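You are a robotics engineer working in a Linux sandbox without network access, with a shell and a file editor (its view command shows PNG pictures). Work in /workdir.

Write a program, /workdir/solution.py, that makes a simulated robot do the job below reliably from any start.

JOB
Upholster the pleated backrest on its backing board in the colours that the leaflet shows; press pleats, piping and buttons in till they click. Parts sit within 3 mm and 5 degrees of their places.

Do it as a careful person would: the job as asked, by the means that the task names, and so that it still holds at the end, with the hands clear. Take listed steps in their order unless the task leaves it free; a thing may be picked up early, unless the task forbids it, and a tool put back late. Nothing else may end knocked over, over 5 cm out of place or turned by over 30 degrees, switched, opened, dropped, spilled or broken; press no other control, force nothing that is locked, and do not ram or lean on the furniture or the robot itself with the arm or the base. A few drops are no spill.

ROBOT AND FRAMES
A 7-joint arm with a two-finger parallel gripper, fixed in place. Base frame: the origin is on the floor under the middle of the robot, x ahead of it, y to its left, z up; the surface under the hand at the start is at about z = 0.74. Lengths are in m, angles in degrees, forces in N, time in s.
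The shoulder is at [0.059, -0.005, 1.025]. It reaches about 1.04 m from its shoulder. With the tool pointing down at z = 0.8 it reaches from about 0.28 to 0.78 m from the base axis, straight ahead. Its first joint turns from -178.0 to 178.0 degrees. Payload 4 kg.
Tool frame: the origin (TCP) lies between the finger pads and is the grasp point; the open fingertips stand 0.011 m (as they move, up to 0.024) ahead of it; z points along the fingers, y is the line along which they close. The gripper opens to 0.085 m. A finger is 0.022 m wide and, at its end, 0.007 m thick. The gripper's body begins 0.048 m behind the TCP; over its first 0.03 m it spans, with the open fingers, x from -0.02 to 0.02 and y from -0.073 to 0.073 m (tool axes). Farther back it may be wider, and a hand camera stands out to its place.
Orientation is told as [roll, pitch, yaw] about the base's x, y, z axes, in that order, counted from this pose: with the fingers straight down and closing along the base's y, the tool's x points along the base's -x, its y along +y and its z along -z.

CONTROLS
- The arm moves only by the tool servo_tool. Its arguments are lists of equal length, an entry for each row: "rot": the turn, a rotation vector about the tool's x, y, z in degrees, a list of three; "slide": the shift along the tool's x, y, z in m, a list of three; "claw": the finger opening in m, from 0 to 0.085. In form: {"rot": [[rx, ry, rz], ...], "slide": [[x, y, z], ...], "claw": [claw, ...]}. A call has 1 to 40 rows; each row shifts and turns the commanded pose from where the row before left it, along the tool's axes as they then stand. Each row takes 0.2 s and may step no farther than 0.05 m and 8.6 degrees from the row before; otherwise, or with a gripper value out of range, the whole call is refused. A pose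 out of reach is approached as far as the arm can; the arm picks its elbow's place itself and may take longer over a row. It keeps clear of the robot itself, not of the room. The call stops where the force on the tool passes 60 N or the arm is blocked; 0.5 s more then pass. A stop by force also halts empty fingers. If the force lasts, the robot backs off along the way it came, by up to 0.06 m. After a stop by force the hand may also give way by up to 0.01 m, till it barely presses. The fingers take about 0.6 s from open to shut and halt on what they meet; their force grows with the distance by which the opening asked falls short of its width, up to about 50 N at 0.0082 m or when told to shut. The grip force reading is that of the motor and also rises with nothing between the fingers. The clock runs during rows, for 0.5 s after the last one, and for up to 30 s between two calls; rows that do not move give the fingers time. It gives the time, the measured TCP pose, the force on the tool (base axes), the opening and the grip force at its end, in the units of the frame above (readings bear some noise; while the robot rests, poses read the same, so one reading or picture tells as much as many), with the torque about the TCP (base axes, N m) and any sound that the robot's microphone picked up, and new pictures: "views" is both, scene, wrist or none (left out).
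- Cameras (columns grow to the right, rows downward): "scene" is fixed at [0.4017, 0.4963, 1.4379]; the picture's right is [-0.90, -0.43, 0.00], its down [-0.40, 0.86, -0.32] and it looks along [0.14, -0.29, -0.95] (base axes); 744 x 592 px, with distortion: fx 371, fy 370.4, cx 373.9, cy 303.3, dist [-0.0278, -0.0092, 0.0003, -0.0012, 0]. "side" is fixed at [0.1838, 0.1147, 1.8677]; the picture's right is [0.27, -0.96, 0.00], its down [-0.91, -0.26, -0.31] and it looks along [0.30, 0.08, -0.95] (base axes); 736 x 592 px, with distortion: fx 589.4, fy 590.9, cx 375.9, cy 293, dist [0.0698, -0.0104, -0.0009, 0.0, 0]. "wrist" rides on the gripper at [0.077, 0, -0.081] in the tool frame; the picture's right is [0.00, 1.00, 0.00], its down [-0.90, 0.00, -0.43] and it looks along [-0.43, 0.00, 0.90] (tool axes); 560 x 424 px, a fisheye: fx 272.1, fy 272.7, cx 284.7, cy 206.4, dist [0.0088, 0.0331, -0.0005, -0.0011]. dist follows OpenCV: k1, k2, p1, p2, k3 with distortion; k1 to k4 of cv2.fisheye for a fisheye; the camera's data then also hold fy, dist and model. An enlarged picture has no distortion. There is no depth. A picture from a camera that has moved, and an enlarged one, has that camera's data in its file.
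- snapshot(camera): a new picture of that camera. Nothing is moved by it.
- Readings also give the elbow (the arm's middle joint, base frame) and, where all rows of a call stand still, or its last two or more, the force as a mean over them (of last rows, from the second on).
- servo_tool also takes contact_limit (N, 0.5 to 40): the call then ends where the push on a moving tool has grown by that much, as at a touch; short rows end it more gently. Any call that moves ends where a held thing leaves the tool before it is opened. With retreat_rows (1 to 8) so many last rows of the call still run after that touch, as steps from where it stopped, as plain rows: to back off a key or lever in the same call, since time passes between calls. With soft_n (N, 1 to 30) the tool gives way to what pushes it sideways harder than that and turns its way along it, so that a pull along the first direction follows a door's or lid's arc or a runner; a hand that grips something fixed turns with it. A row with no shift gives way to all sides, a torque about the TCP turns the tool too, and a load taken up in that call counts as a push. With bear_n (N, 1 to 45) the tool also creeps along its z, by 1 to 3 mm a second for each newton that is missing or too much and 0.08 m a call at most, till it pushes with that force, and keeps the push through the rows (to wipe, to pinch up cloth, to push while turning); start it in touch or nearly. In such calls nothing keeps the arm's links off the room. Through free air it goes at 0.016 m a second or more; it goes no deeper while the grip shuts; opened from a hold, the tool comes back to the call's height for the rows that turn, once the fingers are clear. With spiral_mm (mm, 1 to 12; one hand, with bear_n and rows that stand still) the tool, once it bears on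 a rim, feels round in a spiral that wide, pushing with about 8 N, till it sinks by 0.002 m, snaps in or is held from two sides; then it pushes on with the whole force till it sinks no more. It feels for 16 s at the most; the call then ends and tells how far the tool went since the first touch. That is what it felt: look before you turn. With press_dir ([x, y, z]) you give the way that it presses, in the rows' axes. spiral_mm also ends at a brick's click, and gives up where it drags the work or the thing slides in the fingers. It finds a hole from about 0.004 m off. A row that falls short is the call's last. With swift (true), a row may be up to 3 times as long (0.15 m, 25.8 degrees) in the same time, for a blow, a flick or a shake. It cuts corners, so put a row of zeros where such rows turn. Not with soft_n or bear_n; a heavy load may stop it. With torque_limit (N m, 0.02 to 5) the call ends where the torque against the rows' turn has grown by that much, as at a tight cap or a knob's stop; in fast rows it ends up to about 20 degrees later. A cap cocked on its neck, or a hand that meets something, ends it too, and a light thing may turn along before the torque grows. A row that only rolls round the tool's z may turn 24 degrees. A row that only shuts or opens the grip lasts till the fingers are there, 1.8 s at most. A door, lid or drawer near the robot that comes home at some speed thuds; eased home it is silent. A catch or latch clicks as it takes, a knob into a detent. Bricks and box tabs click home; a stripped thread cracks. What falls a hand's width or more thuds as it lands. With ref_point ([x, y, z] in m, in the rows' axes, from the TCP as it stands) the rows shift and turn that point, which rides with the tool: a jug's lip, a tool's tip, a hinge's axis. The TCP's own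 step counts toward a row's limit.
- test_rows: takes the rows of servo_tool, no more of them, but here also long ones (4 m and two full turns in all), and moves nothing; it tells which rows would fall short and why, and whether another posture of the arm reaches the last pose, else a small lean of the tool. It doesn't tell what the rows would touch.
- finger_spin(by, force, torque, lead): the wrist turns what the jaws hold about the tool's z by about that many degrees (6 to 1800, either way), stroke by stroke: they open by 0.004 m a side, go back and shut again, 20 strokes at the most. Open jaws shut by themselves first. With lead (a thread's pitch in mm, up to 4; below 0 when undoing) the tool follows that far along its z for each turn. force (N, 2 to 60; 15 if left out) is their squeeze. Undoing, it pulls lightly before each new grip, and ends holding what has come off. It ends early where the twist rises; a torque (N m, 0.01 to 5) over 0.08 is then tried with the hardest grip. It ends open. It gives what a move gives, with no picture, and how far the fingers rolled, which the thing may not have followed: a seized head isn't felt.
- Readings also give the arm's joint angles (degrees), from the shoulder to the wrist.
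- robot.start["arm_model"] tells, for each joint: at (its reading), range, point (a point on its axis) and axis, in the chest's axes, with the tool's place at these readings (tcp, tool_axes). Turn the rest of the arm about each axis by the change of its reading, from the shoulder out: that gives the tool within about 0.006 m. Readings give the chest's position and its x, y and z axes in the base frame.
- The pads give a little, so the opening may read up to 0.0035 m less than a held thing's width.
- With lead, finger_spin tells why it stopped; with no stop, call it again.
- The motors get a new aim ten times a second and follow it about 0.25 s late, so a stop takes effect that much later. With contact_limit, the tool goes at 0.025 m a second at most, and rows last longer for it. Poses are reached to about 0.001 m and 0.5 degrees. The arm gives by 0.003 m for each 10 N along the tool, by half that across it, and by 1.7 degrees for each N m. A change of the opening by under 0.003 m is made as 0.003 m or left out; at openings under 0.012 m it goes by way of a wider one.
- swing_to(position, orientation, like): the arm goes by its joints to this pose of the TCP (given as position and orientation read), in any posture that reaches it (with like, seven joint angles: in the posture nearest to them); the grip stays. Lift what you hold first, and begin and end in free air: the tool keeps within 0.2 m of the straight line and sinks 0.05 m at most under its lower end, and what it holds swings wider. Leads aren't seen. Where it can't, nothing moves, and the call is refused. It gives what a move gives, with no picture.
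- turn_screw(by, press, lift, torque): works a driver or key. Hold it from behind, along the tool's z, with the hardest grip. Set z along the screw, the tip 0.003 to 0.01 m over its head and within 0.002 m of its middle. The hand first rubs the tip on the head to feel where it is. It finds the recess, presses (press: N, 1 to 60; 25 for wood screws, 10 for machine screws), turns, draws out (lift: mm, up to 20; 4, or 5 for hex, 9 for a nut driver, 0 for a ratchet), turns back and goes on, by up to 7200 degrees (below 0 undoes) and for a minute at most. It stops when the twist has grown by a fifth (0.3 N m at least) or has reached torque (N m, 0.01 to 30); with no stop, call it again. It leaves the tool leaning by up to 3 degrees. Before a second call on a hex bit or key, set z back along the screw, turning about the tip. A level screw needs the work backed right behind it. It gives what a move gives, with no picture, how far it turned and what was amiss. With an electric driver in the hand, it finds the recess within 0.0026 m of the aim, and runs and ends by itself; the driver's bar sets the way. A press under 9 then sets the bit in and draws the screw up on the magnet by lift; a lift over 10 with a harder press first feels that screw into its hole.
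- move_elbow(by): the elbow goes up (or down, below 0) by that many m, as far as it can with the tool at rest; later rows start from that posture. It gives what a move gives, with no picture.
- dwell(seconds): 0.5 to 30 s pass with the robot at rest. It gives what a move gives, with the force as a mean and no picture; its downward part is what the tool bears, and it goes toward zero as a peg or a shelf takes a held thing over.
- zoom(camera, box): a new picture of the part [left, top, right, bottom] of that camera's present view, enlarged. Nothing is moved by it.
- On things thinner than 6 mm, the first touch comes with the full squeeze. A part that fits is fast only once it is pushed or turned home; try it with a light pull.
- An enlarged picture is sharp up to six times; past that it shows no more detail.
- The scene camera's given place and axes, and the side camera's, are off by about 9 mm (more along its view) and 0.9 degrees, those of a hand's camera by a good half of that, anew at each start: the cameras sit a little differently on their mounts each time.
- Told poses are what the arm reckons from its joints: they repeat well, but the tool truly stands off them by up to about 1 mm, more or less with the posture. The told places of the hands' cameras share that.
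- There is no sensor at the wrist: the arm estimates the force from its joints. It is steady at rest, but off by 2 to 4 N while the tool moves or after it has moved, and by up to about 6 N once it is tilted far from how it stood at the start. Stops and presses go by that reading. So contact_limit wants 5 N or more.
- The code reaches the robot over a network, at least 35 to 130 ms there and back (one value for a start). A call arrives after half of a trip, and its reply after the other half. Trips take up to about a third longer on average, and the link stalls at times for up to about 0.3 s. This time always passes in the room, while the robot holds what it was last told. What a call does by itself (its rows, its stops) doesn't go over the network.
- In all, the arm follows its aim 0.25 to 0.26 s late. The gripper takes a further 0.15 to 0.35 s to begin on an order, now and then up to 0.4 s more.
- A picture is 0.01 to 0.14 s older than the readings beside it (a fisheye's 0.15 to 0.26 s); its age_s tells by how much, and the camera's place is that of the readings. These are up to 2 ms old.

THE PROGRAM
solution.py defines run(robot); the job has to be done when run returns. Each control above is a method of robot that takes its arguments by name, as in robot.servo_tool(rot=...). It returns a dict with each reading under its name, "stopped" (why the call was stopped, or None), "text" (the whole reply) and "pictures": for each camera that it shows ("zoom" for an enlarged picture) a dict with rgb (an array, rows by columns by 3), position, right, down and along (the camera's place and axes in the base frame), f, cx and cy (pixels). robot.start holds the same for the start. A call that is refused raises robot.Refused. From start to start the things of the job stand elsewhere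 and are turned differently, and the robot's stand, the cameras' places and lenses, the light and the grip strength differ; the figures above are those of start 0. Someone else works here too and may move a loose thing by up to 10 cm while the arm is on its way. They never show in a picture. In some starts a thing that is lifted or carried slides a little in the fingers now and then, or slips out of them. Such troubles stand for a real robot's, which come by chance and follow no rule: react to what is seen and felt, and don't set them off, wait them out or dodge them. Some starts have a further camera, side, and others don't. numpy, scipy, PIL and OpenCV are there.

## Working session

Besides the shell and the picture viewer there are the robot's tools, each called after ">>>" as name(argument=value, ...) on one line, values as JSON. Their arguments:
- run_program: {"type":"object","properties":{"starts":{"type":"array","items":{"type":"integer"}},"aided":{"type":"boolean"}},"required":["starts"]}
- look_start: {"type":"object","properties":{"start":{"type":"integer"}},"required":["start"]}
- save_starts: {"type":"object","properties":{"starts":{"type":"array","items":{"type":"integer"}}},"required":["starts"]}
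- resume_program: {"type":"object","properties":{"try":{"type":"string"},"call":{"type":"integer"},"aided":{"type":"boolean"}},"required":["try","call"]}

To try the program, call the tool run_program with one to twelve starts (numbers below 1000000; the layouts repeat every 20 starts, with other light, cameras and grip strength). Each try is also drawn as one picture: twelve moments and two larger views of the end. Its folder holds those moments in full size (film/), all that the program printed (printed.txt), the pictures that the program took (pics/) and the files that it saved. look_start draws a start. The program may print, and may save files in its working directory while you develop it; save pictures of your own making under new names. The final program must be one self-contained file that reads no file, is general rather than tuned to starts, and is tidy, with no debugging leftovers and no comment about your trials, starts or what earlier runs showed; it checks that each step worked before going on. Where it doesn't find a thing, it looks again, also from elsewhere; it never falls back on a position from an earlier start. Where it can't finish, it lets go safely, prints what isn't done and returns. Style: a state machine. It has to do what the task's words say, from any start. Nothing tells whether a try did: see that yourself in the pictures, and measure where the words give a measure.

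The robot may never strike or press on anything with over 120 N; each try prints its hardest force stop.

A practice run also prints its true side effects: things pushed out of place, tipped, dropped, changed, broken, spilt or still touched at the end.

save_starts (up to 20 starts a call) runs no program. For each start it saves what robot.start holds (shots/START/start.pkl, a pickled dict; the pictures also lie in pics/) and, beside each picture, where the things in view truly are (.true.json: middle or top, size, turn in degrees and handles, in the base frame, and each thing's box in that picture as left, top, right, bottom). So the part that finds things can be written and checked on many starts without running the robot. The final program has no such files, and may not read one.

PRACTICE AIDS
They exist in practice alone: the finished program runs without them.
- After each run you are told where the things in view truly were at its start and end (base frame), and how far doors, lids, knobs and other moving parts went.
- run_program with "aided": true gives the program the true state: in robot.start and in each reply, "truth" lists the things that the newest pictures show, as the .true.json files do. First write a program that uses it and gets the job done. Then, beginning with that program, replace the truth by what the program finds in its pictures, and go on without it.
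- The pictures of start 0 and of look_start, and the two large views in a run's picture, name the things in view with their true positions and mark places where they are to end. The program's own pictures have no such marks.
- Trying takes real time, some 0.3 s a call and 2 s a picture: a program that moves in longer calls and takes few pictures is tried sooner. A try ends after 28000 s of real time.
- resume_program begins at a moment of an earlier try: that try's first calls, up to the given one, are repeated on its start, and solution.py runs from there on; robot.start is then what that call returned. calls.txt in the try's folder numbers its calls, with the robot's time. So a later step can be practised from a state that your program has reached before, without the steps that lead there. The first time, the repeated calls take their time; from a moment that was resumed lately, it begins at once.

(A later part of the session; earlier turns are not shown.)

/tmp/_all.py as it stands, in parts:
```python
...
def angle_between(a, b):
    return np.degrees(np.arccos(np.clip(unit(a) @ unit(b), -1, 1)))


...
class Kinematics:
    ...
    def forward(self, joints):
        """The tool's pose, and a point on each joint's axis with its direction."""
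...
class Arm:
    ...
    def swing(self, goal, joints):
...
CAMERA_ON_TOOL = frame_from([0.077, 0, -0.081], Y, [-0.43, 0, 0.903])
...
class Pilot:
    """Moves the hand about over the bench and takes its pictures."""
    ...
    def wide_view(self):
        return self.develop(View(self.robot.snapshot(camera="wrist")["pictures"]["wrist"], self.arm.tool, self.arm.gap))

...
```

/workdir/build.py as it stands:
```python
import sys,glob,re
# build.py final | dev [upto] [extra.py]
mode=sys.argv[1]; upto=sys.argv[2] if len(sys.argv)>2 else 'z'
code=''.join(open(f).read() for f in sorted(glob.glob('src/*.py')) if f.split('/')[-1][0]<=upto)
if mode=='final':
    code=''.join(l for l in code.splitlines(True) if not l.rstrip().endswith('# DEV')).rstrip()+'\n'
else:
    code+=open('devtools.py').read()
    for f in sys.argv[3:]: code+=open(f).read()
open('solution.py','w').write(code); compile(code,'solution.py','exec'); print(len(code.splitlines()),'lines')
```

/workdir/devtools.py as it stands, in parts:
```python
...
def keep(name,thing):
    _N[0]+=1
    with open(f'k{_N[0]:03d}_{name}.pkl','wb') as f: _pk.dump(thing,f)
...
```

View /workdir/v/w.png

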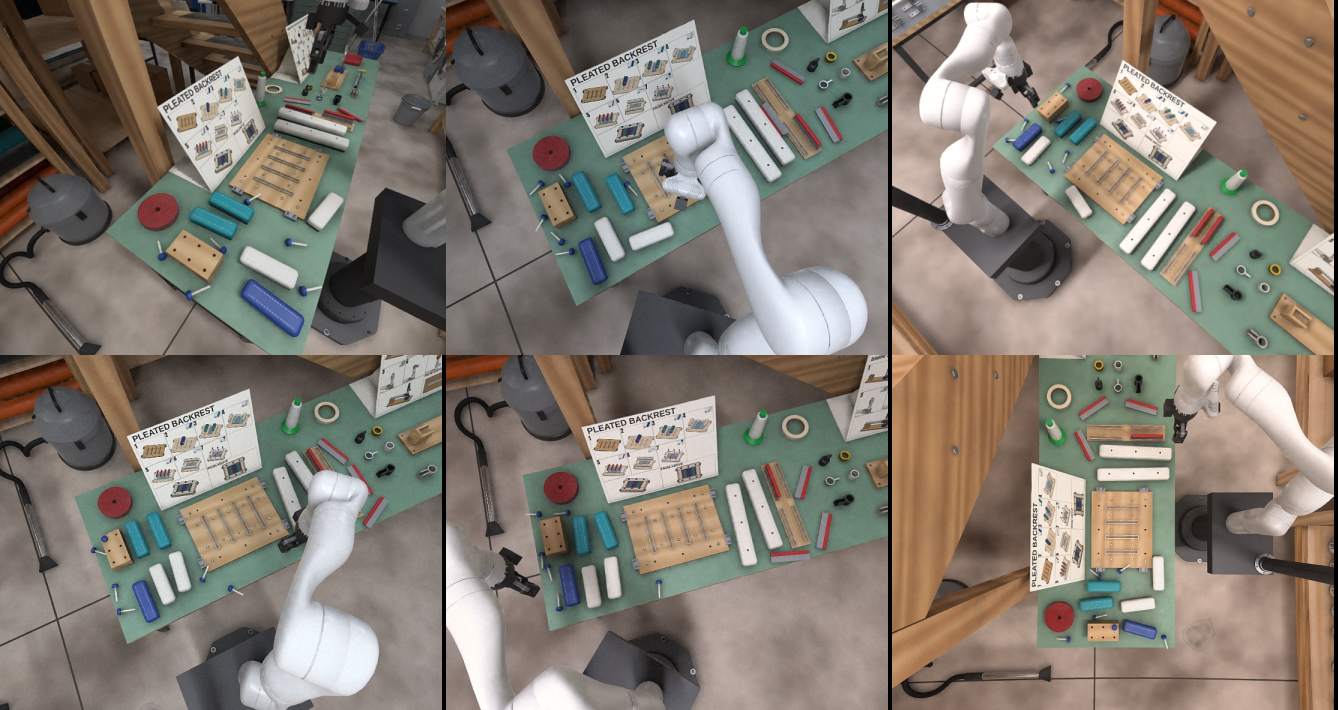

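```bash
cd /workdir && cat > x2.py <<'E'
def run(robot):
    P=Pilot(robot); arm=P.arm; out=[]
    for q in ([-75,35,0,70,-85,100,0],[-20,20,0,85,0,-110,0],[-100,30,0,70,-80,105,0]):
        best=None
        for r in range(-170,171,10):
            j=np.radians(q[:6]+[r]); 
            for s in (1,-1):
                j[4]*=-1; T=arm.model.forward(j)[0]; C=T@CAMERA_ON_TOOL; a=angle_between(C[:3,2],np.array([0,.15,1.35])-C[:3,3])
                if best is None or a<best[0]: best=a,j.copy(),T
        ok=arm.swing(best[2],best[1]); print(round(best[0]),ok,arm.tool[:3,3].round(2)); out.append(P.wide_view())
    keep('mast',[dict(v.__dict__,rgb=v.rgb.astype(np.uint8)) for v in out])
E
python3 build.py dev h x2.py
```

```text
1180 lines
```

>>> run_program(starts=[7])

```text
start 7: the program ran to its end; ended at 42 s after 6 calls; force stops 0; side effects: none; picture: runs/022_start7/film.png
truly, at the start (base frame, m): vinyl bolster middle [0.468, -0.253, 0.76], turned -88.0 degrees; vinyl bolster middle [0.492, -0.348, 0.76], turned -91.0 degrees; vinyl pleat middle [0.322, 0.083, 0.758], turned -15.0 degrees; vinyl pleat middle [0.587, 0.287, 0.758], turned -85.0 degrees; vinyl pleat middle [0.362, 0.394, 0.758], turned -95.0 degrees; vinyl pleat middle [0.57, 0.216, 0.758], turned -90.0 degrees; vinyl pleat middle [0.403, 0.319, 0.758], turned -88.0 degrees; tufting button middle [0.294, 0.31, 0.747], turned 164.0 degrees; tufting button middle [0.666, 0.424, 0.748], turned -33.0 degrees; tufting button middle [0.528, 0.151, 0.754], turned 61.0 degrees; tufting button middle [0.519, 0.451, 0.747], turned 178.0 degrees; tufting button middle [0.362, 0.219, 0.747], turned 146.0 degrees; tufting button middle [0.543, 0.334, 0.748], turned -15.0 degrees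; piping strip middle [0.346, -0.535, 0.746], turned -116.0 degrees; piping strip middle [0.566, -0.406, 0.762], turned -90.0 degrees; piping strip middle [0.394, -0.45, 0.762], turned -90.0 degrees
truly, at the end (base frame, m): vinyl bolster middle [0.468, -0.253, 0.76], turned -88.0 degrees; vinyl bolster middle [0.492, -0.348, 0.76], turned -91.0 degrees; vinyl pleat middle [0.322, 0.083, 0.758], turned -15.0 degrees; vinyl pleat middle [0.587, 0.287, 0.758], turned -85.0 degrees; vinyl pleat middle [0.362, 0.394, 0.758], turned -95.0 degrees; vinyl pleat middle [0.57, 0.216, 0.758], turned -90.0 degrees; vinyl pleat middle [0.403, 0.319, 0.758], turned -88.0 degrees; tufting button middle [0.294, 0.31, 0.747], turned 164.0 degrees; tufting button middle [0.666, 0.424, 0.748], turned -33.0 degrees; tufting button middle [0.528, 0.151, 0.754], turned 61.0 degrees; tufting button middle [0.519, 0.451, 0.747], turned 178.0 degrees; tufting button middle [0.362, 0.219, 0.747], turned 146.0 degrees; tufting button middle [0.543, 0.334, 0.748], turned -15.0 degrees; piping strip middle [0.346, -0.535, 0.746], turned -116.0 degrees; piping strip middle [0.566, -0.406, 0.762], turned -90.0 degrees; piping strip middle [0.394, -0.45, 0.762], turned -90.0 degrees
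70 True [-0.11 -0.55  1.28]
79 True [ 0.46 -0.14  1.65]
61 True [-0.3  -0.37  1.3 ]
```

```bash
cd /workdir && ls && wc -l src/*.py && cat build.py && python3 build.py dev && wc -l solution.py
```

```text
ba0.py
bak
build.py
cstat.py
dev.py
devtools.py
exp_button.py
kin.py
lg.sh
lib0.py
lib1.py
lib2.py
mock.py
montage.py
pics
resume.py
runs
shots
solution.py
src
start0
sub.py
t1.py
t10.py
t11.py
t12.py
t13.py
t14.py
t15.py
t16.py
t17.py
t18.py
t19.py
t2.py
t20.py
t21.py
t22.py
t3.py
t4.py
t5.py
t6.py
t7.py
t8.py
t9.py
v
x1.py
x2.py
x_survey.py
   110 src/a_geometry.py
   197 src/b_arm.py
   123 src/c_view.py
   103 src/d_board.py
   168 src/e_things.py
   160 src/f_find.py
   144 src/g_relief.py
   135 src/h_pilot.py
   359 src/i_plan.py
   114 src/j_look.py
   367 src/k_job.py
  1980 total
import sys,glob,re
# build.py final | dev [upto] [extra.py]
mode=sys.argv[1]; upto=sys.argv[2] if len(sys.argv)>2 else 'z'
code=''.join(open(f).read() for f in sorted(glob.glob('src/*.py')) if f.split('/')[-1][0]<=upto)
if mode=='final':
    code=''.join(l for l in code.splitlines(True) if not l.rstrip().endswith('# DEV')).rstrip()+'\n'
else:
    code+=open('devtools.py').read()
    for f in sys.argv[3:]: code+=open(f).read()
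open('solution.py','w').write(code); compile(code,'solution.py','exec'); print(len(code.splitlines()),'lines')
2009 lines
2009 solution.py
```

```bash
cd /workdir && cat src/a_geometry.py src/b_arm.py
```

```text
"""Upholsters the pleated backrest: pleats, piping, bolsters and buttons, in the leaflet's order."""
import copy
import functools
import heapq
import itertools

import cv2
import numpy as np
from scipy import ndimage
from scipy.optimize import least_squares
from scipy.spatial import ConvexHull
from scipy.spatial.transform import Rotation

# ---------------------------------------------------------------------------------------------
# Geometry.  Lengths are in m and angles in degrees; a pose is a 4 x 4 matrix in the base frame.
# ---------------------------------------------------------------------------------------------

X, Y, Z = np.eye(3)
TOOL_DOWN = np.diag([-1.0, 1.0, -1.0])


def unit(v):
    return np.asarray(v, float) / (np.linalg.norm(v) + 1e-12)


def pose(position=(0, 0, 0), axes=np.eye(3)):
    result = np.eye(4)
    result[:3, :3], result[:3, 3] = axes, position
    return result


def shift(*by):
    return pose(np.ravel(by))


def turn(axis, degrees):
    return pose(axes=cv2.Rodrigues(unit(axis) * np.radians(degrees))[0])


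def turn_about(point, axis, degrees):
    return shift(point) @ turn(axis, degrees) @ shift(np.negative(point))


def raised(frame, by):
    return shift(0, 0, by) @ frame


def nudge(step):
    """The pose made of a shift step[:3] and a rotation vector step[3:] in radians."""
    return pose(step[:3], Rotation.from_rotvec(step[3:6]).as_matrix())


def inverse(frame):
    return pose(-frame[:3, :3].T @ frame[:3, 3], frame[:3, :3].T)


def apply(frame, points):
    return np.asarray(points, float) @ frame[:3, :3].T + frame[:3, 3]


def rotation_between(a, b):
    """The rotation vector, in a's axes and in radians, that turns pose a into pose b."""
    return Rotation.from_matrix(a[:3, :3].T @ b[:3, :3]).as_rotvec()


def apart(a, b):
    """How far apart two poses are, a turn counting as the shift that it gives 0.1 m away."""
    return np.linalg.norm(a[:3, 3] - b[:3, 3]) + 0.07 * np.linalg.norm(a[:3, :3] - b[:3, :3])


def angle_between(a, b):
    return np.degrees(np.arccos(np.clip(unit(a) @ unit(b), -1, 1)))


def heading(v):
    return np.degrees(np.arctan2(v[1], v[0]))


def blend(a, b, share):
    axes = a[:3, :3] @ Rotation.from_rotvec(share * rotation_between(a, b)).as_matrix()
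    return pose(a[:3, 3] + share * (b[:3, 3] - a[:3, 3]), axes)


def frame_from(position, x, z):
    """The pose at position whose z axis is z and whose x axis lies nearest to x."""
    z = unit(z)
    x = unit(x - z * np.dot(x, z))
    return pose(position, np.column_stack([x, np.cross(z, x), z]))


def grid(*ranges):
    return np.stack(np.meshgrid(*ranges, indexing="ij"), -1)


def skin(corners, step):
    """Points, at most step apart, on the faces of a solid with these 2 x 2 x 2 corners."""
    points = np.reshape(corners, (2, 2, 2, 3))
    for axis in range(3):
        first, last = np.take(points, [0], axis), np.take(points, [1], axis)
        count = int(np.ceil(np.linalg.norm(last - first, axis=-1).max() / step)) + 1
        points = first + np.linspace(0, 1, count).reshape([-1 if k == axis else 1 for k in range(4)]) * (last - first)
    outside = np.ones(points.shape[:3], bool)
    outside[1:-1, 1:-1, 1:-1] = False
    return points[outside]


class Trouble(Exception):
    """A step did not work out; the text says which."""


# ---------------------------------------------------------------------------------------------
# The arm
# ---------------------------------------------------------------------------------------------

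ROW_SHIFT, ROW_TURN, MOST_ROWS = 0.045, 8.0, 40
WRIST_TO_TCP, ARM_LENGTH = 0.309, 0.728
OPEN = 0.085


def tip_reach(opening):
    """How far the fingertips stand ahead of the TCP at this opening."""
    return np.sqrt(0.0575 ** 2 - (opening / 2 - 0.0057) ** 2) - 0.0335


def finger_pieces(opening):
    """The corners of convex pieces, in the tool's frame, that make up the fingers and the palm."""
    inner, tip = opening / 2, tip_reach(opening)
    sections = [(tip, 0.011, inner, inner + 0.0075), (tip - 0.012, 0.011, inner, inner + 0.009),
                (tip - 0.036, 0.0135, inner, inner + 0.026), (tip - 0.046, 0.0195, inner, inner + 0.032),
                (-0.05, 0.02, 0.0, max(inner + 0.032, 0.056)), (-0.078, 0.02, 0.0, max(inner + 0.03, 0.062))]
    return [np.array([[x, side * y, z] for z, half, near, far in pair for x in (-half, half) for y in (near, far)])
            for pair in zip(sections, sections[1:]) for side in (-1, 1)]


class Kinematics:
    """The arm's model, used to tell beforehand which poses and paths it can take."""

    def __init__(self, start):
        model, chest = start["arm_model"], np.array(start["chest position"])
        self.zero, self.range = np.radians(model["at"]), np.radians(model["range"])
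        self.points = np.array(model["point"]) + chest
        self.axes = np.array([unit(axis) for axis in model["axis"]])
        self.cross = np.array([np.cross(axis, -np.eye(3)) for axis in self.axes])
        self.tool = pose(np.array(model["tcp"]) + chest, np.array(model["tool_axes"]).T)
        self.shoulder = self.points[1] * [1, 0, 1]

    def forward(self, joints):
        """The tool's pose, and a point on each joint's axis with its direction."""
        angle = (joints - self.zero)[:, None, None]
        turns = np.eye(3) + np.sin(angle) * self.cross + (1 - np.cos(angle)) * self.cross @ self.cross
        axes, origin, points, directions = np.eye(3), np.zeros(3), [], []
        for point, axis, step in zip(self.points, self.axes, turns):
            points.append(axes @ point + origin)
            directions.append(axes @ axis)
            axes = axes @ step
            origin = points[-1] - axes @ point
        return pose(origin, axes) @ self.tool, np.array(points), np.array(directions)

    def follow(self, goal, joints, steps=12):
        """Joint angles near these that reach goal, or None."""
        low, high = self.range[:, 0] + 0.04, self.range[:, 1] - 0.04
        for count in range(steps):
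            tool, points, axes = self.forward(joints)
            miss = np.r_[goal[:3, 3] - tool[:3, 3], 0.3 * tool[:3, :3] @ rotation_between(tool, goal)]
            if np.linalg.norm(miss) < 0.001 and count >= steps // 4:
                return joints
            jacobian = np.vstack([np.cross(axes, tool[:3, 3] - points).T, 0.3 * axes.T])
            solver = jacobian.T @ np.linalg.inv(jacobian @ jacobian.T + 1e-4 * np.eye(6))
            wish = np.maximum(0, low + 0.4 - joints) - np.maximum(0, joints - high + 0.4)
            wish[2] -= 0.15 * joints[2]
            step = solver @ miss + (wish - solver @ jacobian @ wish) * (count < 0.7 * steps)
            joints = np.clip(joints + step / max(1, np.abs(step).max() / 0.3), low, high)
        return None

    def strain(self, joints):
        """Zero for an easy posture; it grows as the elbow swings out or a joint nears its stop."""
        room = np.minimum(joints - self.range[:, 0], self.range[:, 1] - joints)
        return abs(joints[2]) + 4 * np.maximum(0, 0.4 - room).sum() + 3 * max(0, 0.35 - abs(joints[5]))

    def in_reach(self, goal, spare=0.0):
        return 0.27 < np.linalg.norm(goal[:3, 3] - WRIST_TO_TCP * goal[:3, 2] - self.shoulder) < ARM_LENGTH - spare

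    def can_land(self, goal):
        return self.in_reach(goal, 0.004) and self.in_reach(raised(goal, 0.05), 0.002)

    def posture(self, goal):
        """The easiest joint angles that reach goal, or None."""
        if not self.in_reach(goal):
            return None
        wrist = goal[:3, 3] - WRIST_TO_TCP * goal[:3, 2] - self.shoulder
        seed = np.array([np.arctan2(wrist[1], wrist[0]), 0.7, 0, 1.4, 0, 1.0, 0])
        roll = rotation_between(self.forward(seed)[0], goal)[2]
        roll *= np.sign(self.axes[6] @ self.tool[:3, 2])
        rolls = [roll] if abs(roll) < 1.8 else [2.3, -2.3]
        found = [self.follow(goal, np.r_[seed[:6], last], 40) for last in rolls]
        return min((joints for joints in found if joints is not None), key=self.strain, default=None)

    def track(self, path, joints):
        """The postures along a path of poses, or None where the arm cannot follow it."""
        postures = []
        for goal in path:
            reached = self.follow(goal, joints)
            if reached is None or np.abs(reached - joints).max() > 0.9:
                return None
            joints = reached
            postures.append(joints)
        return postures


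def line(start, goal, step=ROW_SHIFT):
    """Poses from start (left out) to goal, close enough for one row each."""
    rows = max(np.linalg.norm(goal[:3, 3] - start[:3, 3]) / step,
               np.degrees(np.linalg.norm(rotation_between(start, goal))) / ROW_TURN)
    rows = max(1, int(np.ceil(rows)))
    return [blend(start, goal, (row + 1) / rows) for row in range(rows)]


def sweep(start, goal, corners, long_way):
    """Poses from start over the corners to goal, spinning about the vertical one way or the other."""
    twist = Rotation.from_matrix(goal[:3, :3] @ start[:3, :3].T).as_quat()
    spin = (np.degrees(2 * np.arctan2(twist[2], twist[3])) + 180) % 360 - 180
    spin -= 360 * np.sign(spin) * long_way
    leant = turn(Z, -spin) @ goal
    stops = np.array([start[:3, 3], *corners, goal[:3, 3]])
    length = np.r_[0, np.cumsum(np.linalg.norm(np.diff(stops, axis=0), axis=1) + 1e-9)]
    angle = np.hypot(spin, np.degrees(np.linalg.norm(rotation_between(start, leant))))
    rows = int(np.ceil(max(length[-1] / ROW_SHIFT, angle / ROW_TURN)))
    return [pose([np.interp(share * length[-1], length, axis) for axis in stops.T],
                 (turn(Z, share * spin) @ blend(start, leant, share))[:3, :3])
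            for share in np.linspace(0, 1, rows + 1)[1:]]


class Arm:
    """Sends motions to the robot and keeps its latest readings.  The robot counts each row from the pose
    that it was last told, which is reckoned here as aim and kept in step with the readings."""

    def __init__(self, robot):
        self.robot, self.model, self.claw = robot, Kinematics(robot.start), OPEN
        self.snaps, self.failed = 0, []
        self.read(robot.start)
        self.aim = self.tool

    def read(self, reply):
        lean = Rotation.from_euler("xyz", reply["orientation"], degrees=True).as_matrix()
        self.tool = pose(reply["position"], lean @ TOOL_DOWN)
        self.joints = np.radians(reply["joint angles"])
        self.gap, self.force = reply["finger_gap"], np.array(reply["wrist_force"])
        self.stopped = reply["stopped"]
        self.snaps += "snap" in reply["text"]
        trace(self, reply)  # DEV

    def run(self, path, claw=None, rest=0, **options):
        """Follows a path of poses, then stands still for so many rows.  False if it was stopped."""
        self.claw = self.claw if claw is None else float(np.clip(claw, 0, OPEN))
        path = list(path) + [path[-1]] * rest
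        while path:
            rows, path = path[:MOST_ROWS], path[MOST_ROWS:]
            steps = [inverse(a) @ b for a, b in zip([self.aim] + rows, rows)]
            if np.linalg.norm(steps[0][:3, 3]) > 0.049 or np.linalg.norm(rotation_between(self.aim, rows[0])) > 0.148:
                path = line(self.aim, rows[0]) + rows[1:] + path
                continue
            self.read(self.robot.servo_tool(
                rot=[np.degrees(rotation_between(np.eye(4), step)).round(4).tolist() for step in steps],
                slide=[step[:3, 3].round(6).tolist() for step in steps], claw=[self.claw] * len(steps), **options))
            told = min(rows, key=self.miss) if self.stopped else rows[-1]
            note("   e", ((self.tool[:3, 3] - told[:3, 3]) * 1000).round(1), np.degrees(rotation_between(told, self.tool)).round(1))  # DEV
            self.aim = blend(told, self.tool, 1 if np.linalg.norm(rotation_between(told, self.tool)) > 0.035 else 0.15)
            astray = self.stopped or np.linalg.norm(self.tool[:3, 3] - told[:3, 3]) > 0.002
            self.aim[:3, 3] = blend(told, self.tool, 1 if astray else 0.3)[:3, 3]
            if self.stopped:
                return False
        return True

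    def move(self, goal, claw=None, rest=0, step=ROW_SHIFT, **options):
        return self.run(line(self.aim, goal, step), claw, rest, **options)

    def step(self, by, **options):
        return self.move(shift(by) @ self.aim, **options)

    def feel(self, goal, limit=6):
        """Moves gently to goal; True if something was touched on the way."""
        return not self.move(goal, step=0.005, contact_limit=limit)

    def set_fingers(self, opening):
        self.run([self.aim], opening)

    def bear(self, force, rows=5, **options):
        self.run([self.aim] * rows, bear_n=force, press_dir=(-self.aim[2, :3]).round(4).tolist(), **options)

    def swing(self, goal, joints):
        lean = Rotation.from_matrix(goal[:3, :3] @ TOOL_DOWN).as_euler("xyz", degrees=True)
        try:
            self.read(self.robot.swing_to(position=goal[:3, 3].tolist(), orientation=lean.tolist(),
                                          like=np.degrees(joints).tolist()))
        except self.robot.Refused:
            return False
        self.aim = self.tool
        return not self.stopped

    def miss(self, goal):
        return apart(self.tool, goal)

    def reluctance(self, tool):
        """A cost for poses like those at which the hand has failed before."""
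        return sum(1.5 * np.exp(-(apart(tool, failed) / 0.03) ** 2) for failed in self.failed)
```

```bash
cd /workdir && cat src/c_view.py src/d_board.py src/e_things.py
```

```text
# ---------------------------------------------------------------------------------------------
# Pictures
# ---------------------------------------------------------------------------------------------

CAMERA_ON_TOOL = frame_from([0.077, 0, -0.081], Y, [-0.43, 0, 0.903])


class View:
    """One picture with its camera; for the hand camera also the tool's pose and the finger gap."""

    def __init__(self, picture, tool=None, gap=None):
        self.rgb = np.asarray(picture["rgb"], np.float32)
        self.told = pose(picture["position"] if tool is None else (tool @ CAMERA_ON_TOOL)[:3, 3],
                         np.column_stack([picture[k] for k in ("right", "down", "along")]))
        self.focal = np.array([picture["f"], picture.get("fy", picture["f"])])
        self.centre = np.array([picture["cx"], picture["cy"]])
        self.lens = np.r_[picture.get("dist", []), np.zeros(5)][:5]
        self.fisheye = picture.get("model") == "fisheye"
        self.tool, self.gap, self.camera = tool, gap, self.told
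        self.layers = {}

    def remount(self, mount):
        """Corrects the hand camera's place by its mounting error, a pose in the tool's frame."""
        self.camera = self.tool @ mount @ inverse(self.tool) @ self.told

    def project(self, points):
        """Pixel (column, row) of each point; far outside the picture for points that it cannot show."""
        seen = (np.asarray(points, float) - self.camera[:3, 3]) @ self.camera[:3, :3]
        k, off = self.lens, np.hypot(seen[..., 0], seen[..., 1]) + 1e-12
        angle = np.arctan2(off, seen[..., 2])
        if self.fisheye:
            a2 = angle ** 2
            radius = angle * (1 + a2 * (k[0] + a2 * (k[1] + a2 * (k[2] + a2 * k[3]))))
        else:
            radius = np.tan(np.minimum(angle, 1.0))
            radius = radius * (1 + k[0] * radius ** 2 + k[1] * radius ** 4)
        pixels = seen[..., :2] * (radius / off)[..., None] * self.focal + self.centre
        return np.where((angle < (1.15 if self.fisheye else 1.0))[..., None], pixels, -1e4)

    def sample(self, layer, points, outside=0.0):
        """The values of a per-pixel layer where these points (rows x columns x 3) are seen."""
        pixels = self.project(points).astype(np.float32)
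        return cv2.remap(layer, pixels, None, cv2.INTER_LINEAR, borderValue=[outside] * 4)

    def shows(self, points, border=2):
        pixels = self.project(points)
        return np.all((pixels > border) & (pixels < np.array(self.rgb.shape[1::-1]) - border), -1)

    def cover(self, clouds, grow):
        """A layer that is 1 wherever one of these convex clouds of points is seen, grown by some pixels."""
        layer = np.zeros(self.rgb.shape[:2], np.uint8)
        for cloud in clouds:
            pixels = self.project(cloud)
            pixels = pixels[np.abs(pixels).max(1) < 5000]
            if len(pixels) > 2:
                cv2.fillConvexPoly(layer, cv2.convexHull(pixels.round().astype(np.int32)), 1)
        return np.float32(cv2.dilate(layer, disc(grow)))

    def classify(self, tint, table=None):
        """Makes a layer for each colour, from the table's tint, and one for what the hand leaves in sight.
        Off the table, given as points on it, only what is brighter than the floor counts as white."""
        rgb = cv2.GaussianBlur(self.rgb, (0, 0), 0.7)
        red, blue = np.moveaxis(np.float32(chroma(rgb) - tint), -1, 0)
        light, lit = rgb[..., 1], ramp(rgb.max(-1), 18, 32)
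        green = ramp(np.hypot(red, blue), 0.14, 0.08) * lit
        wood = ramp(red, 0.2, 0.32) * ramp(blue, 0, -0.08) * ramp(red, 0.95, 0.75) * lit
        known = light[green + wood > 0.8]
        level = np.percentile(known, 60) if len(known) > 0.02 * light.size else 130
        plain = np.maximum(ramp(np.hypot(red - 0.22, blue - 0.1), 0.16, 0.08), ramp(rgb.min(-1), 215, 240))
        white = ramp(light / level, 0.55, 0.95)
        if table is not None:
            off = self.cover([table], 0) + green == 0
            floor = np.percentile(light[off], 85) if off.sum() > 500 else level
            white = np.where(off, ramp(light / floor, 1.03, 1.18), white)
        hand = self.cover([apply(self.tool, piece) for piece in finger_pieces(self.gap)], self.focal[0] / 90)
        self.layers = {
            "green": green, "wood": wood,
            "white": np.float32(plain * white),
            "grey": plain * ramp(light / level, 0.25, 0.45) * ramp(light / level, 1.45, 1.25),
            "blue": ramp(blue, 0.22, 0.42) * ramp(red, -0.45, -0.25) * lit,
            "teal": ramp(red, -0.12, -0.42) * ramp(blue, 0, 0.1) * lit,
            "red": ramp(red, 0.5, 0.85) * ramp(blue, -0.2, -0.05) * lit,
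            "sight": (1 - hand) * np.float32(ndimage.maximum_filter(self.rgb.max(-1), 5) > 6)}

    def admit_shade(self):
        """Lets steps in brightness count as edges too, for things in the hand's shadow."""
        self.layers["light"] = 1.5 * np.log(cv2.GaussianBlur(self.rgb, (0, 0), 1).mean(-1) + 15)


def ramp(values, zero, one):
    return np.clip((values - zero) / (one - zero), 0, 1)


def disc(radius):
    return cv2.getStructuringElement(cv2.MORPH_ELLIPSE, (2 * int(radius) + 1,) * 2)


def plane(frame, xs, ys, z=0.0):
    """A raster of points in the frame's plane at height z."""
    return apply(frame, grid(xs, ys, [z])[:, :, 0])


def chroma(rgb):
    """The logarithms of red over green and blue over green, which shade leaves much as they are."""
    logs = np.log(rgb + 5)
    return logs[..., ::2] - logs[..., 1:2]


def commonest(colours, red_range, blue_range):
    """The commonest chroma within these ranges, or None if there is hardly any."""
    counts, reds, blues = np.histogram2d(*colours.T, bins=40, range=[red_range, blue_range])
    if counts.sum() < 0.01 * len(colours) + 1:
        return None
    i, j = np.unravel_index(ndimage.gaussian_filter(counts, 1.5).argmax(), counts.shape)
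    near = np.linalg.norm(colours - [reds[i], blues[j]], axis=1) < 0.06
    return np.median(colours[near], 0)


def table_chroma(views):
    pixels = np.concatenate([cv2.blur(view.rgb, (3, 3))[::3, ::3].reshape(-1, 3) for view in views])
    return commonest(chroma(pixels[pixels[:, 1] > 60]), (-0.45, -0.1), (-0.3, 0.03))


# ---------------------------------------------------------------------------------------------
# The backing board.  Its frame lies on its face: x away from the robot, y along its long sides.
# ---------------------------------------------------------------------------------------------

TABLE_Z, BOARD_Z = 0.740, 0.752
BOARD_HALF = np.array([0.128, 0.160])
BOARD_HOLES = np.array([[x, y, 0] for x in (-0.098, 0.098) for y in (-0.1, 0, 0.1)])


def spot_board(views):
    """The board's rough frame, as a wooden rectangle on the green top, or None."""
    cell = 0.006
    xs, ys = np.arange(-0.3, 1.1, cell), np.arange(-1.0, 1.0, cell)
    points = plane(np.eye(4), xs, ys, BOARD_Z)
    wood, green = np.zeros((2, len(xs), len(ys)), np.float32)
    for view in views:
        table = table_chroma([view])
        if table is not None:
            rgb = view.sample(cv2.blur(view.rgb, (3, 3)), points)
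            tint, lit = chroma(rgb) - table, rgb[..., 1] > 60
            wood += lit & (tint[..., 0] > 0.28) & (tint[..., 0] < 0.8) & (tint[..., 1] < -0.1)
            green += lit & (np.linalg.norm(tint, axis=-1) < 0.1)
    wood, green = np.minimum(wood, 1), np.minimum(green, 1)
    around = grid(*[np.arange(-42, 43) * cell] * 2)
    best, board = 0.5, None
    for yaw in range(0, 180, 3):
        beyond = (np.abs(around @ turn(Z, yaw)[:2, :2]) - BOARD_HALF).max(-1)
        face, rim = np.float32(beyond < 0), np.float32((beyond > 0.004) & (beyond < 0.03))
        face, rim = face / face.sum(), rim / rim.sum()
        score = cv2.filter2D(wood, -1, face - rim) + cv2.filter2D(green, -1, 0.6 * rim - 2 * face)
        i, j = np.unravel_index(score.argmax(), score.shape)
        if score[i, j] > best:
            centre = np.array([xs[i], ys[j], BOARD_Z])
            away = turn(Z, yaw)[:3, 0] @ centre > 0
            best, board = score[i, j], shift(centre) @ turn(Z, yaw if away else yaw + 180)
    return board


def dark_spots(view, frame, near, within, radius=0.0035):
    """Round dark holes in the frame's plane, no farther than within from near, the clearest first."""
    cell = 0.00025 if within < 0.02 else 0.0005
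    steps = np.arange(-within - 3 * radius, within + 3 * radius, cell)
    points = plane(frame @ shift(near), steps, steps)
    light = view.sample(view.rgb[..., 0], points)
    off = np.linalg.norm(grid(*[np.arange(-int(2.2 * radius / cell), int(2.2 * radius / cell) + 1) * cell] * 2), axis=-1)
    core, ring = np.float32(off < 0.7 * radius), np.float32((off > 1.5 * radius) & (off < 2.1 * radius))
    inner = cv2.filter2D(light, -1, core / core.sum())
    outer = cv2.erode(cv2.blur(light, (5, 5)), ring.astype(np.uint8))
    contrast = (outer - inner) / (outer + 20)
    peaks = (contrast > 0.25) & (contrast == ndimage.maximum_filter(contrast, len(off)))
    half, spots = len(off) // 2, []
    for i, j in sorted(np.argwhere(peaks), key=lambda peak: -contrast[tuple(peak)]):
        if min(i, j) >= half and max(i, j) < len(steps) - half:
            window = np.s_[i - half:i + half + 1, j - half:j + half + 1]
            darkness = (np.median(light[window][ring > 0]) - light[window]) / (outer[i, j] - inner[i, j])
            weight = np.clip(2.5 * darkness - 0.75, 0, 1) * (off < 1.6 * radius)
            spots.append(np.tensordot(weight, points[window], 2) / weight.sum())
    return spots


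def match_holes(view, board, within):
    """The board's holes in this view: the numbers of those found, and their pixels."""
    found = [(number, spot) for number, hole in enumerate(BOARD_HOLES)
             for spot in dark_spots(view, board, hole, within)[:3]]
    holes = BOARD_HOLES[[number for number, _ in found]] @ [1, 1j, 0]
    spots = np.array([apply(inverse(board), spot) @ [1, 1j, 0] for _, spot in found])
    best = []
    for a, b in itertools.combinations(range(len(found)), 2):
        stretch = (spots[a] - spots[b]) / (holes[a] - holes[b]) if holes[a] != holes[b] else 0
        if abs(stretch - 1) < 5 * within:
            misses = np.abs(spots[a] + stretch * (holes - holes[a]) - spots)
            best = max(best, [found[k] for k in np.flatnonzero(misses < 0.002 + 0.1 * within)], key=len)
    return [number for number, _ in best], view.project(np.reshape([spot for _, spot in best], (-1, 3)))


def calibrate(views, board):
    """Fits the hand camera's mounting error and the board's frame to the holes seen in these views,
    allowing each view the small error of the arm's own reckoning.  None if they do not agree."""
    def place(values):
        mount = CAMERA_ON_TOOL @ nudge(values[:6]) @ inverse(CAMERA_ON_TOOL)
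        for view, error in zip(views, values[9:].reshape(-1, 6)):
            view.remount(nudge(error) @ mount)
        return mount, board @ nudge([values[6], values[7], 0, 0, 0, values[8]])

    def misses(values):
        frame = place(values)[1]
        return np.concatenate([(view.project(apply(frame, BOARD_HOLES[numbers])) - pixels).ravel() / 0.3
                               for view, (numbers, pixels) in zip(views, matches)] + [values / spread])

    spread = np.r_[[0.01] * 3, [0.012] * 3, [1] * 3, ([0.0008] * 3 + [0.002] * 3) * len(views)]
    values = np.zeros(len(spread))
    for within in (0.035, 0.012):
        frame = place(values)[1]
        matches = [match_holes(view, frame, within) for view in views]
        matches = [(numbers, pixels) if len(numbers) > 2 and (within < 0.02 or not view.fisheye) else ([], np.zeros((0, 2)))
                   for view, (numbers, pixels) in zip(views, matches)]
        if sum(len(numbers) > 0 for numbers, _ in matches) < 2:
            return None
        values = least_squares(misses, values, loss="soft_l1", x_scale=np.minimum(spread, 0.01), max_nfev=25).x
    note("calibration", values[:6], "views", np.abs(values[9:].reshape(-1, 6)[:, :3]).max(1), [len(n) for n, _ in matches])  # DEV
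    return place(values) if np.median(np.abs(misses(values))) < 2 else None


# ---------------------------------------------------------------------------------------------
# The things on the bench.  A part's z axis is its upright as it sits on the board; a long
# part's x axis runs along it; a button's origin is the middle of its head's rim.
# ---------------------------------------------------------------------------------------------

class Piece:
    """A convex piece of one colour."""

    def __init__(self, colour, points):
        self.colour, self.points = colour, np.reshape(points, (-1, 3))
        self.low, self.high = self.points.min(0), self.points.max(0)


def block(colour, size, centre=(0, 0, 0), rounding=0.0):
    octant = np.array([unit(step) for step in itertools.product(range(5), repeat=3) if sum(step) == 4])
    corner = np.array(size) / 2 - rounding + rounding * (octant if rounding else octant[:1])
    return Piece(colour, [corner * signs + centre for signs in itertools.product((-1, 1), repeat=3)])


def lathe(colour, *rings):
    angles = np.radians(np.arange(0, 360, 12))
    return Piece(colour, [[[radius * np.cos(a), radius * np.sin(a), z] for a in angles] for radius, z in rings])


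@functools.lru_cache(None)
def shape_of(kind, colour):
    if kind == "pleat":
        return [block(colour, (0.14, 0.046, 0.03), (0, 0, 0.003), 0.011), block(None, (0.136, 0.042, 0.006), (0, 0, -0.015))]
    if kind == "bolster":
        return [block(colour, (0.3, 0.05, 0.034), (0, 0, 0.003), 0.011), block(None, (0.296, 0.046, 0.006), (0, 0, -0.017))]
    if kind == "strip":
        return [block(colour, (0.134, 0.013, 0.013), (0, 0, 0.01), 0.004), block("grey", (0.134, 0.008, 0.02), (0, 0, -0.0065))]
    if kind == "button":
        return [lathe(colour, (0.011, -0.004), (0.011, 0.003), (0.0085, 0.006), (0.004, 0.0077)),
                lathe("white", (0.003, -0.004), (0.003, -0.049), (0.0015, -0.052))]
    if kind == "holder":
        return [block(colour, (0.124, 0.068, 0.05))]
    if kind == "rack":
        return [block(colour, (0.328, 0.068, 0.006))] + [
            block(None, (0.14, 0.0145, 0.005), (x, y, 0.0055)) for x in (-0.086, 0.086) for y in (-0.022, 0.022)]
    if kind == "leaflet":
        return [Piece(colour, skin([[[[x, y, z] for x in xs] for y in (-0.235, 0.235)]
                                    for z, xs in ((0, (0, 0.34)), (0.29, (0.165, 0.175)))], 0.03))]
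    return [block(colour, (*2 * BOARD_HALF, 0.012), (0, 0, -0.006)), block(None, (0.14, 0.26, 0.005), (0, 0, 0.0025))] + [
        block(None, (0.008, 0.008, 0.006), (x, y, 0.003)) for x in (-0.098, 0.098) for y in (-0.13, 0.13)] + [
        block(None, (0.036, 0.022, 0.018), (x, y, -0.003)) for x in (-0.088, 0.088) for y in (-0.165, 0.165)]


class Thing:
    def __init__(self, kind, colour, frame):
        self.kind, self.colour, self.frame = kind, colour, frame
        self.pieces = shape_of(kind, colour)
        self.half = (self.pieces[0].high - self.pieces[0].low) / 2
        self.points = np.concatenate([skin(grid(*zip(piece.low, piece.high)), 0.012) for piece in self.pieces])

    def at(self, frame):
        moved = copy.copy(self)
        moved.frame = frame
        return moved

    def clouds(self):
        return [apply(self.frame, piece.points) for piece in self.pieces]

    def heights(self):
        """The heights of its lowest and its highest point."""
        z = np.concatenate(self.clouds())[:, 2]
        return z.min(), z.max()

    def resting_on(self, level):
        return self.at(raised(self.frame, level - self.heights()[0]))

    def spans(self, point, margin):
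        """Whether the point lies over or under the main piece, or within the margin of that."""
        rim = cv2.convexHull(np.float32(self.clouds()[0][:, :2]))
        return cv2.pointPolygonTest(rim, (float(point[0]), float(point[1])), True) > -margin

    def like(self, other):
        return (self.kind, self.colour) == (other.kind, other.colour)

    @property
    def centre(self):
        return self.frame[:3, 3]


def outlines(view, thing, count=48):
    """For each coloured piece: its colour, points on its outline in this view, and their outward directions."""
    eye = view.camera[:3, 3]
    screen = inverse(frame_from(eye, view.camera[:3, 0], thing.centre - eye))
    result, front = [], None
    for piece, cloud in zip(thing.pieces, thing.clouds()):
        seen = apply(screen, cloud)
        if piece.colour is None or seen[:, 2].min() < 0.005:
            continue
        flat = np.float32(seen[:, :2] / seen[:, 2:])
        ring = cv2.convexHull(flat, returnPoints=False).ravel()
        ring = np.r_[ring, ring[0]]
        length = np.r_[0, np.cumsum(np.linalg.norm(np.diff(cloud[ring], axis=0), axis=1) ** 0.8)]
        marks = (np.arange(count) + 0.5) / count * length[-1]
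        points = np.column_stack([np.interp(marks, length, axis) for axis in cloud[ring].T])
        along = np.diff(cloud[ring], axis=0)[np.searchsorted(length, marks) - 1]
        outward = np.cross(along, points - eye)
        outward /= np.linalg.norm(outward, axis=1, keepdims=True) + 1e-12
        if front is None:
            front, shown = flat[ring], np.ones(count, bool)
        else:
            seen = apply(screen, points)
            shown = np.array([cv2.pointPolygonTest(front, (float(x / z), float(y / z)), True) * z < -0.001
                              for x, y, z in seen])
        result.append((piece.colour, points[shown], outward[shown]))
    return result


def drops(profiles):
    """By how much each row falls from three samples to the next three."""
    total = np.pad(np.cumsum(profiles, 1), ((0, 0), (1, 0)))
    return (2 * total[:, 3:-3] - total[:, :-6] - total[:, 6:]) / 3


def find_edges(view, thing, reach):
    """Rows of: an outline point, its outward direction, how far out the picture's edge lies, that
    edge's clarity from 0 to 1, and a pixel's size there."""
    rows = [np.zeros((0, 9))]
    for colour, points, outward in outlines(view, thing):
        pixel = np.linalg.norm(points - view.camera[:3, 3], axis=1) / view.focal[0]
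        if len(points):
            width = max(0.001, 1.6 * pixel.mean(), reach / 5)
            half = int(np.ceil(3 * reach / width)) + 1
            steps = (np.arange(-half - 3, half + 3) + 0.5) * width / 3
            across = points[:, None] + outward[:, None] * steps[:, None]
            drop = drops(view.sample(view.layers[colour], across))
            if "light" in view.layers:
                drop = np.maximum(drop, np.tanh(np.abs(drops(view.sample(view.layers["light"], across)))))
            sight = view.sample(view.layers["sight"], across)
            drop *= ndimage.minimum_filter1d(sight, 8, 1)[:, 3:-2] > 0.9
            offsets = np.arange(-half, half + 1) * width / 3
            best = np.argmax((drop * np.exp(-0.7 * (offsets / reach) ** 2))[:, 1:-1], 1) + 1
            before, peak, after = (drop[np.arange(len(best)), best + k] for k in (-1, 0, 1))
            fine = np.clip((after - before) / (2 * np.maximum(2 * peak - before - after, 0.02)), -1, 1)
            found = np.column_stack([points, outward, offsets[best] + fine * width / 3, np.clip(peak, 0, 1), pixel])
            rows.append(found[sight[:, half:half + 6].min(1) > 0.9])
    return np.concatenate(rows)


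def support(view, thing):
    """For each outline point in sight, from 0 to 1, how well the picture bears it out."""
    offset, clarity, pixel = find_edges(view, thing, 0.003)[:, 6:].T
    return ramp(clarity, 0.15, 0.5) * ramp(np.abs(offset) / (0.0008 + pixel), 1.6, 0.8)


def fit(views, thing, spread, axes=np.eye(3), reach=0.01):
    """The thing moved so that its outline lies on the edges in these views.  spread tells how far
    it may plausibly be off, along (mm) and about (degrees) the three given axes."""
    spread = np.r_[np.array(spread[:3]) / 1000, np.radians(spread[3:])]
    anchor, step, fitted = pose(thing.centre, axes), np.zeros(6), thing
    for within in np.maximum(reach * np.array([1, 1, 0.6, 0.35, 0.2, 0.1, 0.1]), 0.002):
        edges = np.concatenate([find_edges(view, fitted, within) for view in views])
        points, outward, (offset, clarity, pixel) = edges[:, :3], edges[:, 3:6], edges[:, 6:].T
        slopes = np.hstack([outward @ axes, np.cross(points - fitted.centre, outward) @ axes])
        change = np.zeros(6)
        for tolerance in (within, within / 2, within / 4):
            weight = clarity ** 2 / (0.0005 + pixel) ** 2 / (1 + ((offset - slopes @ change) / (tolerance + pixel / 2)) ** 2) ** 2
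            change = np.linalg.solve(slopes.T * weight @ slopes + np.diag(spread ** -2),
                                     slopes.T * weight @ offset - step / spread ** 2)
        step += change
        fitted = thing.at(anchor @ nudge(step) @ inverse(anchor) @ thing.frame)
    return fitted
```

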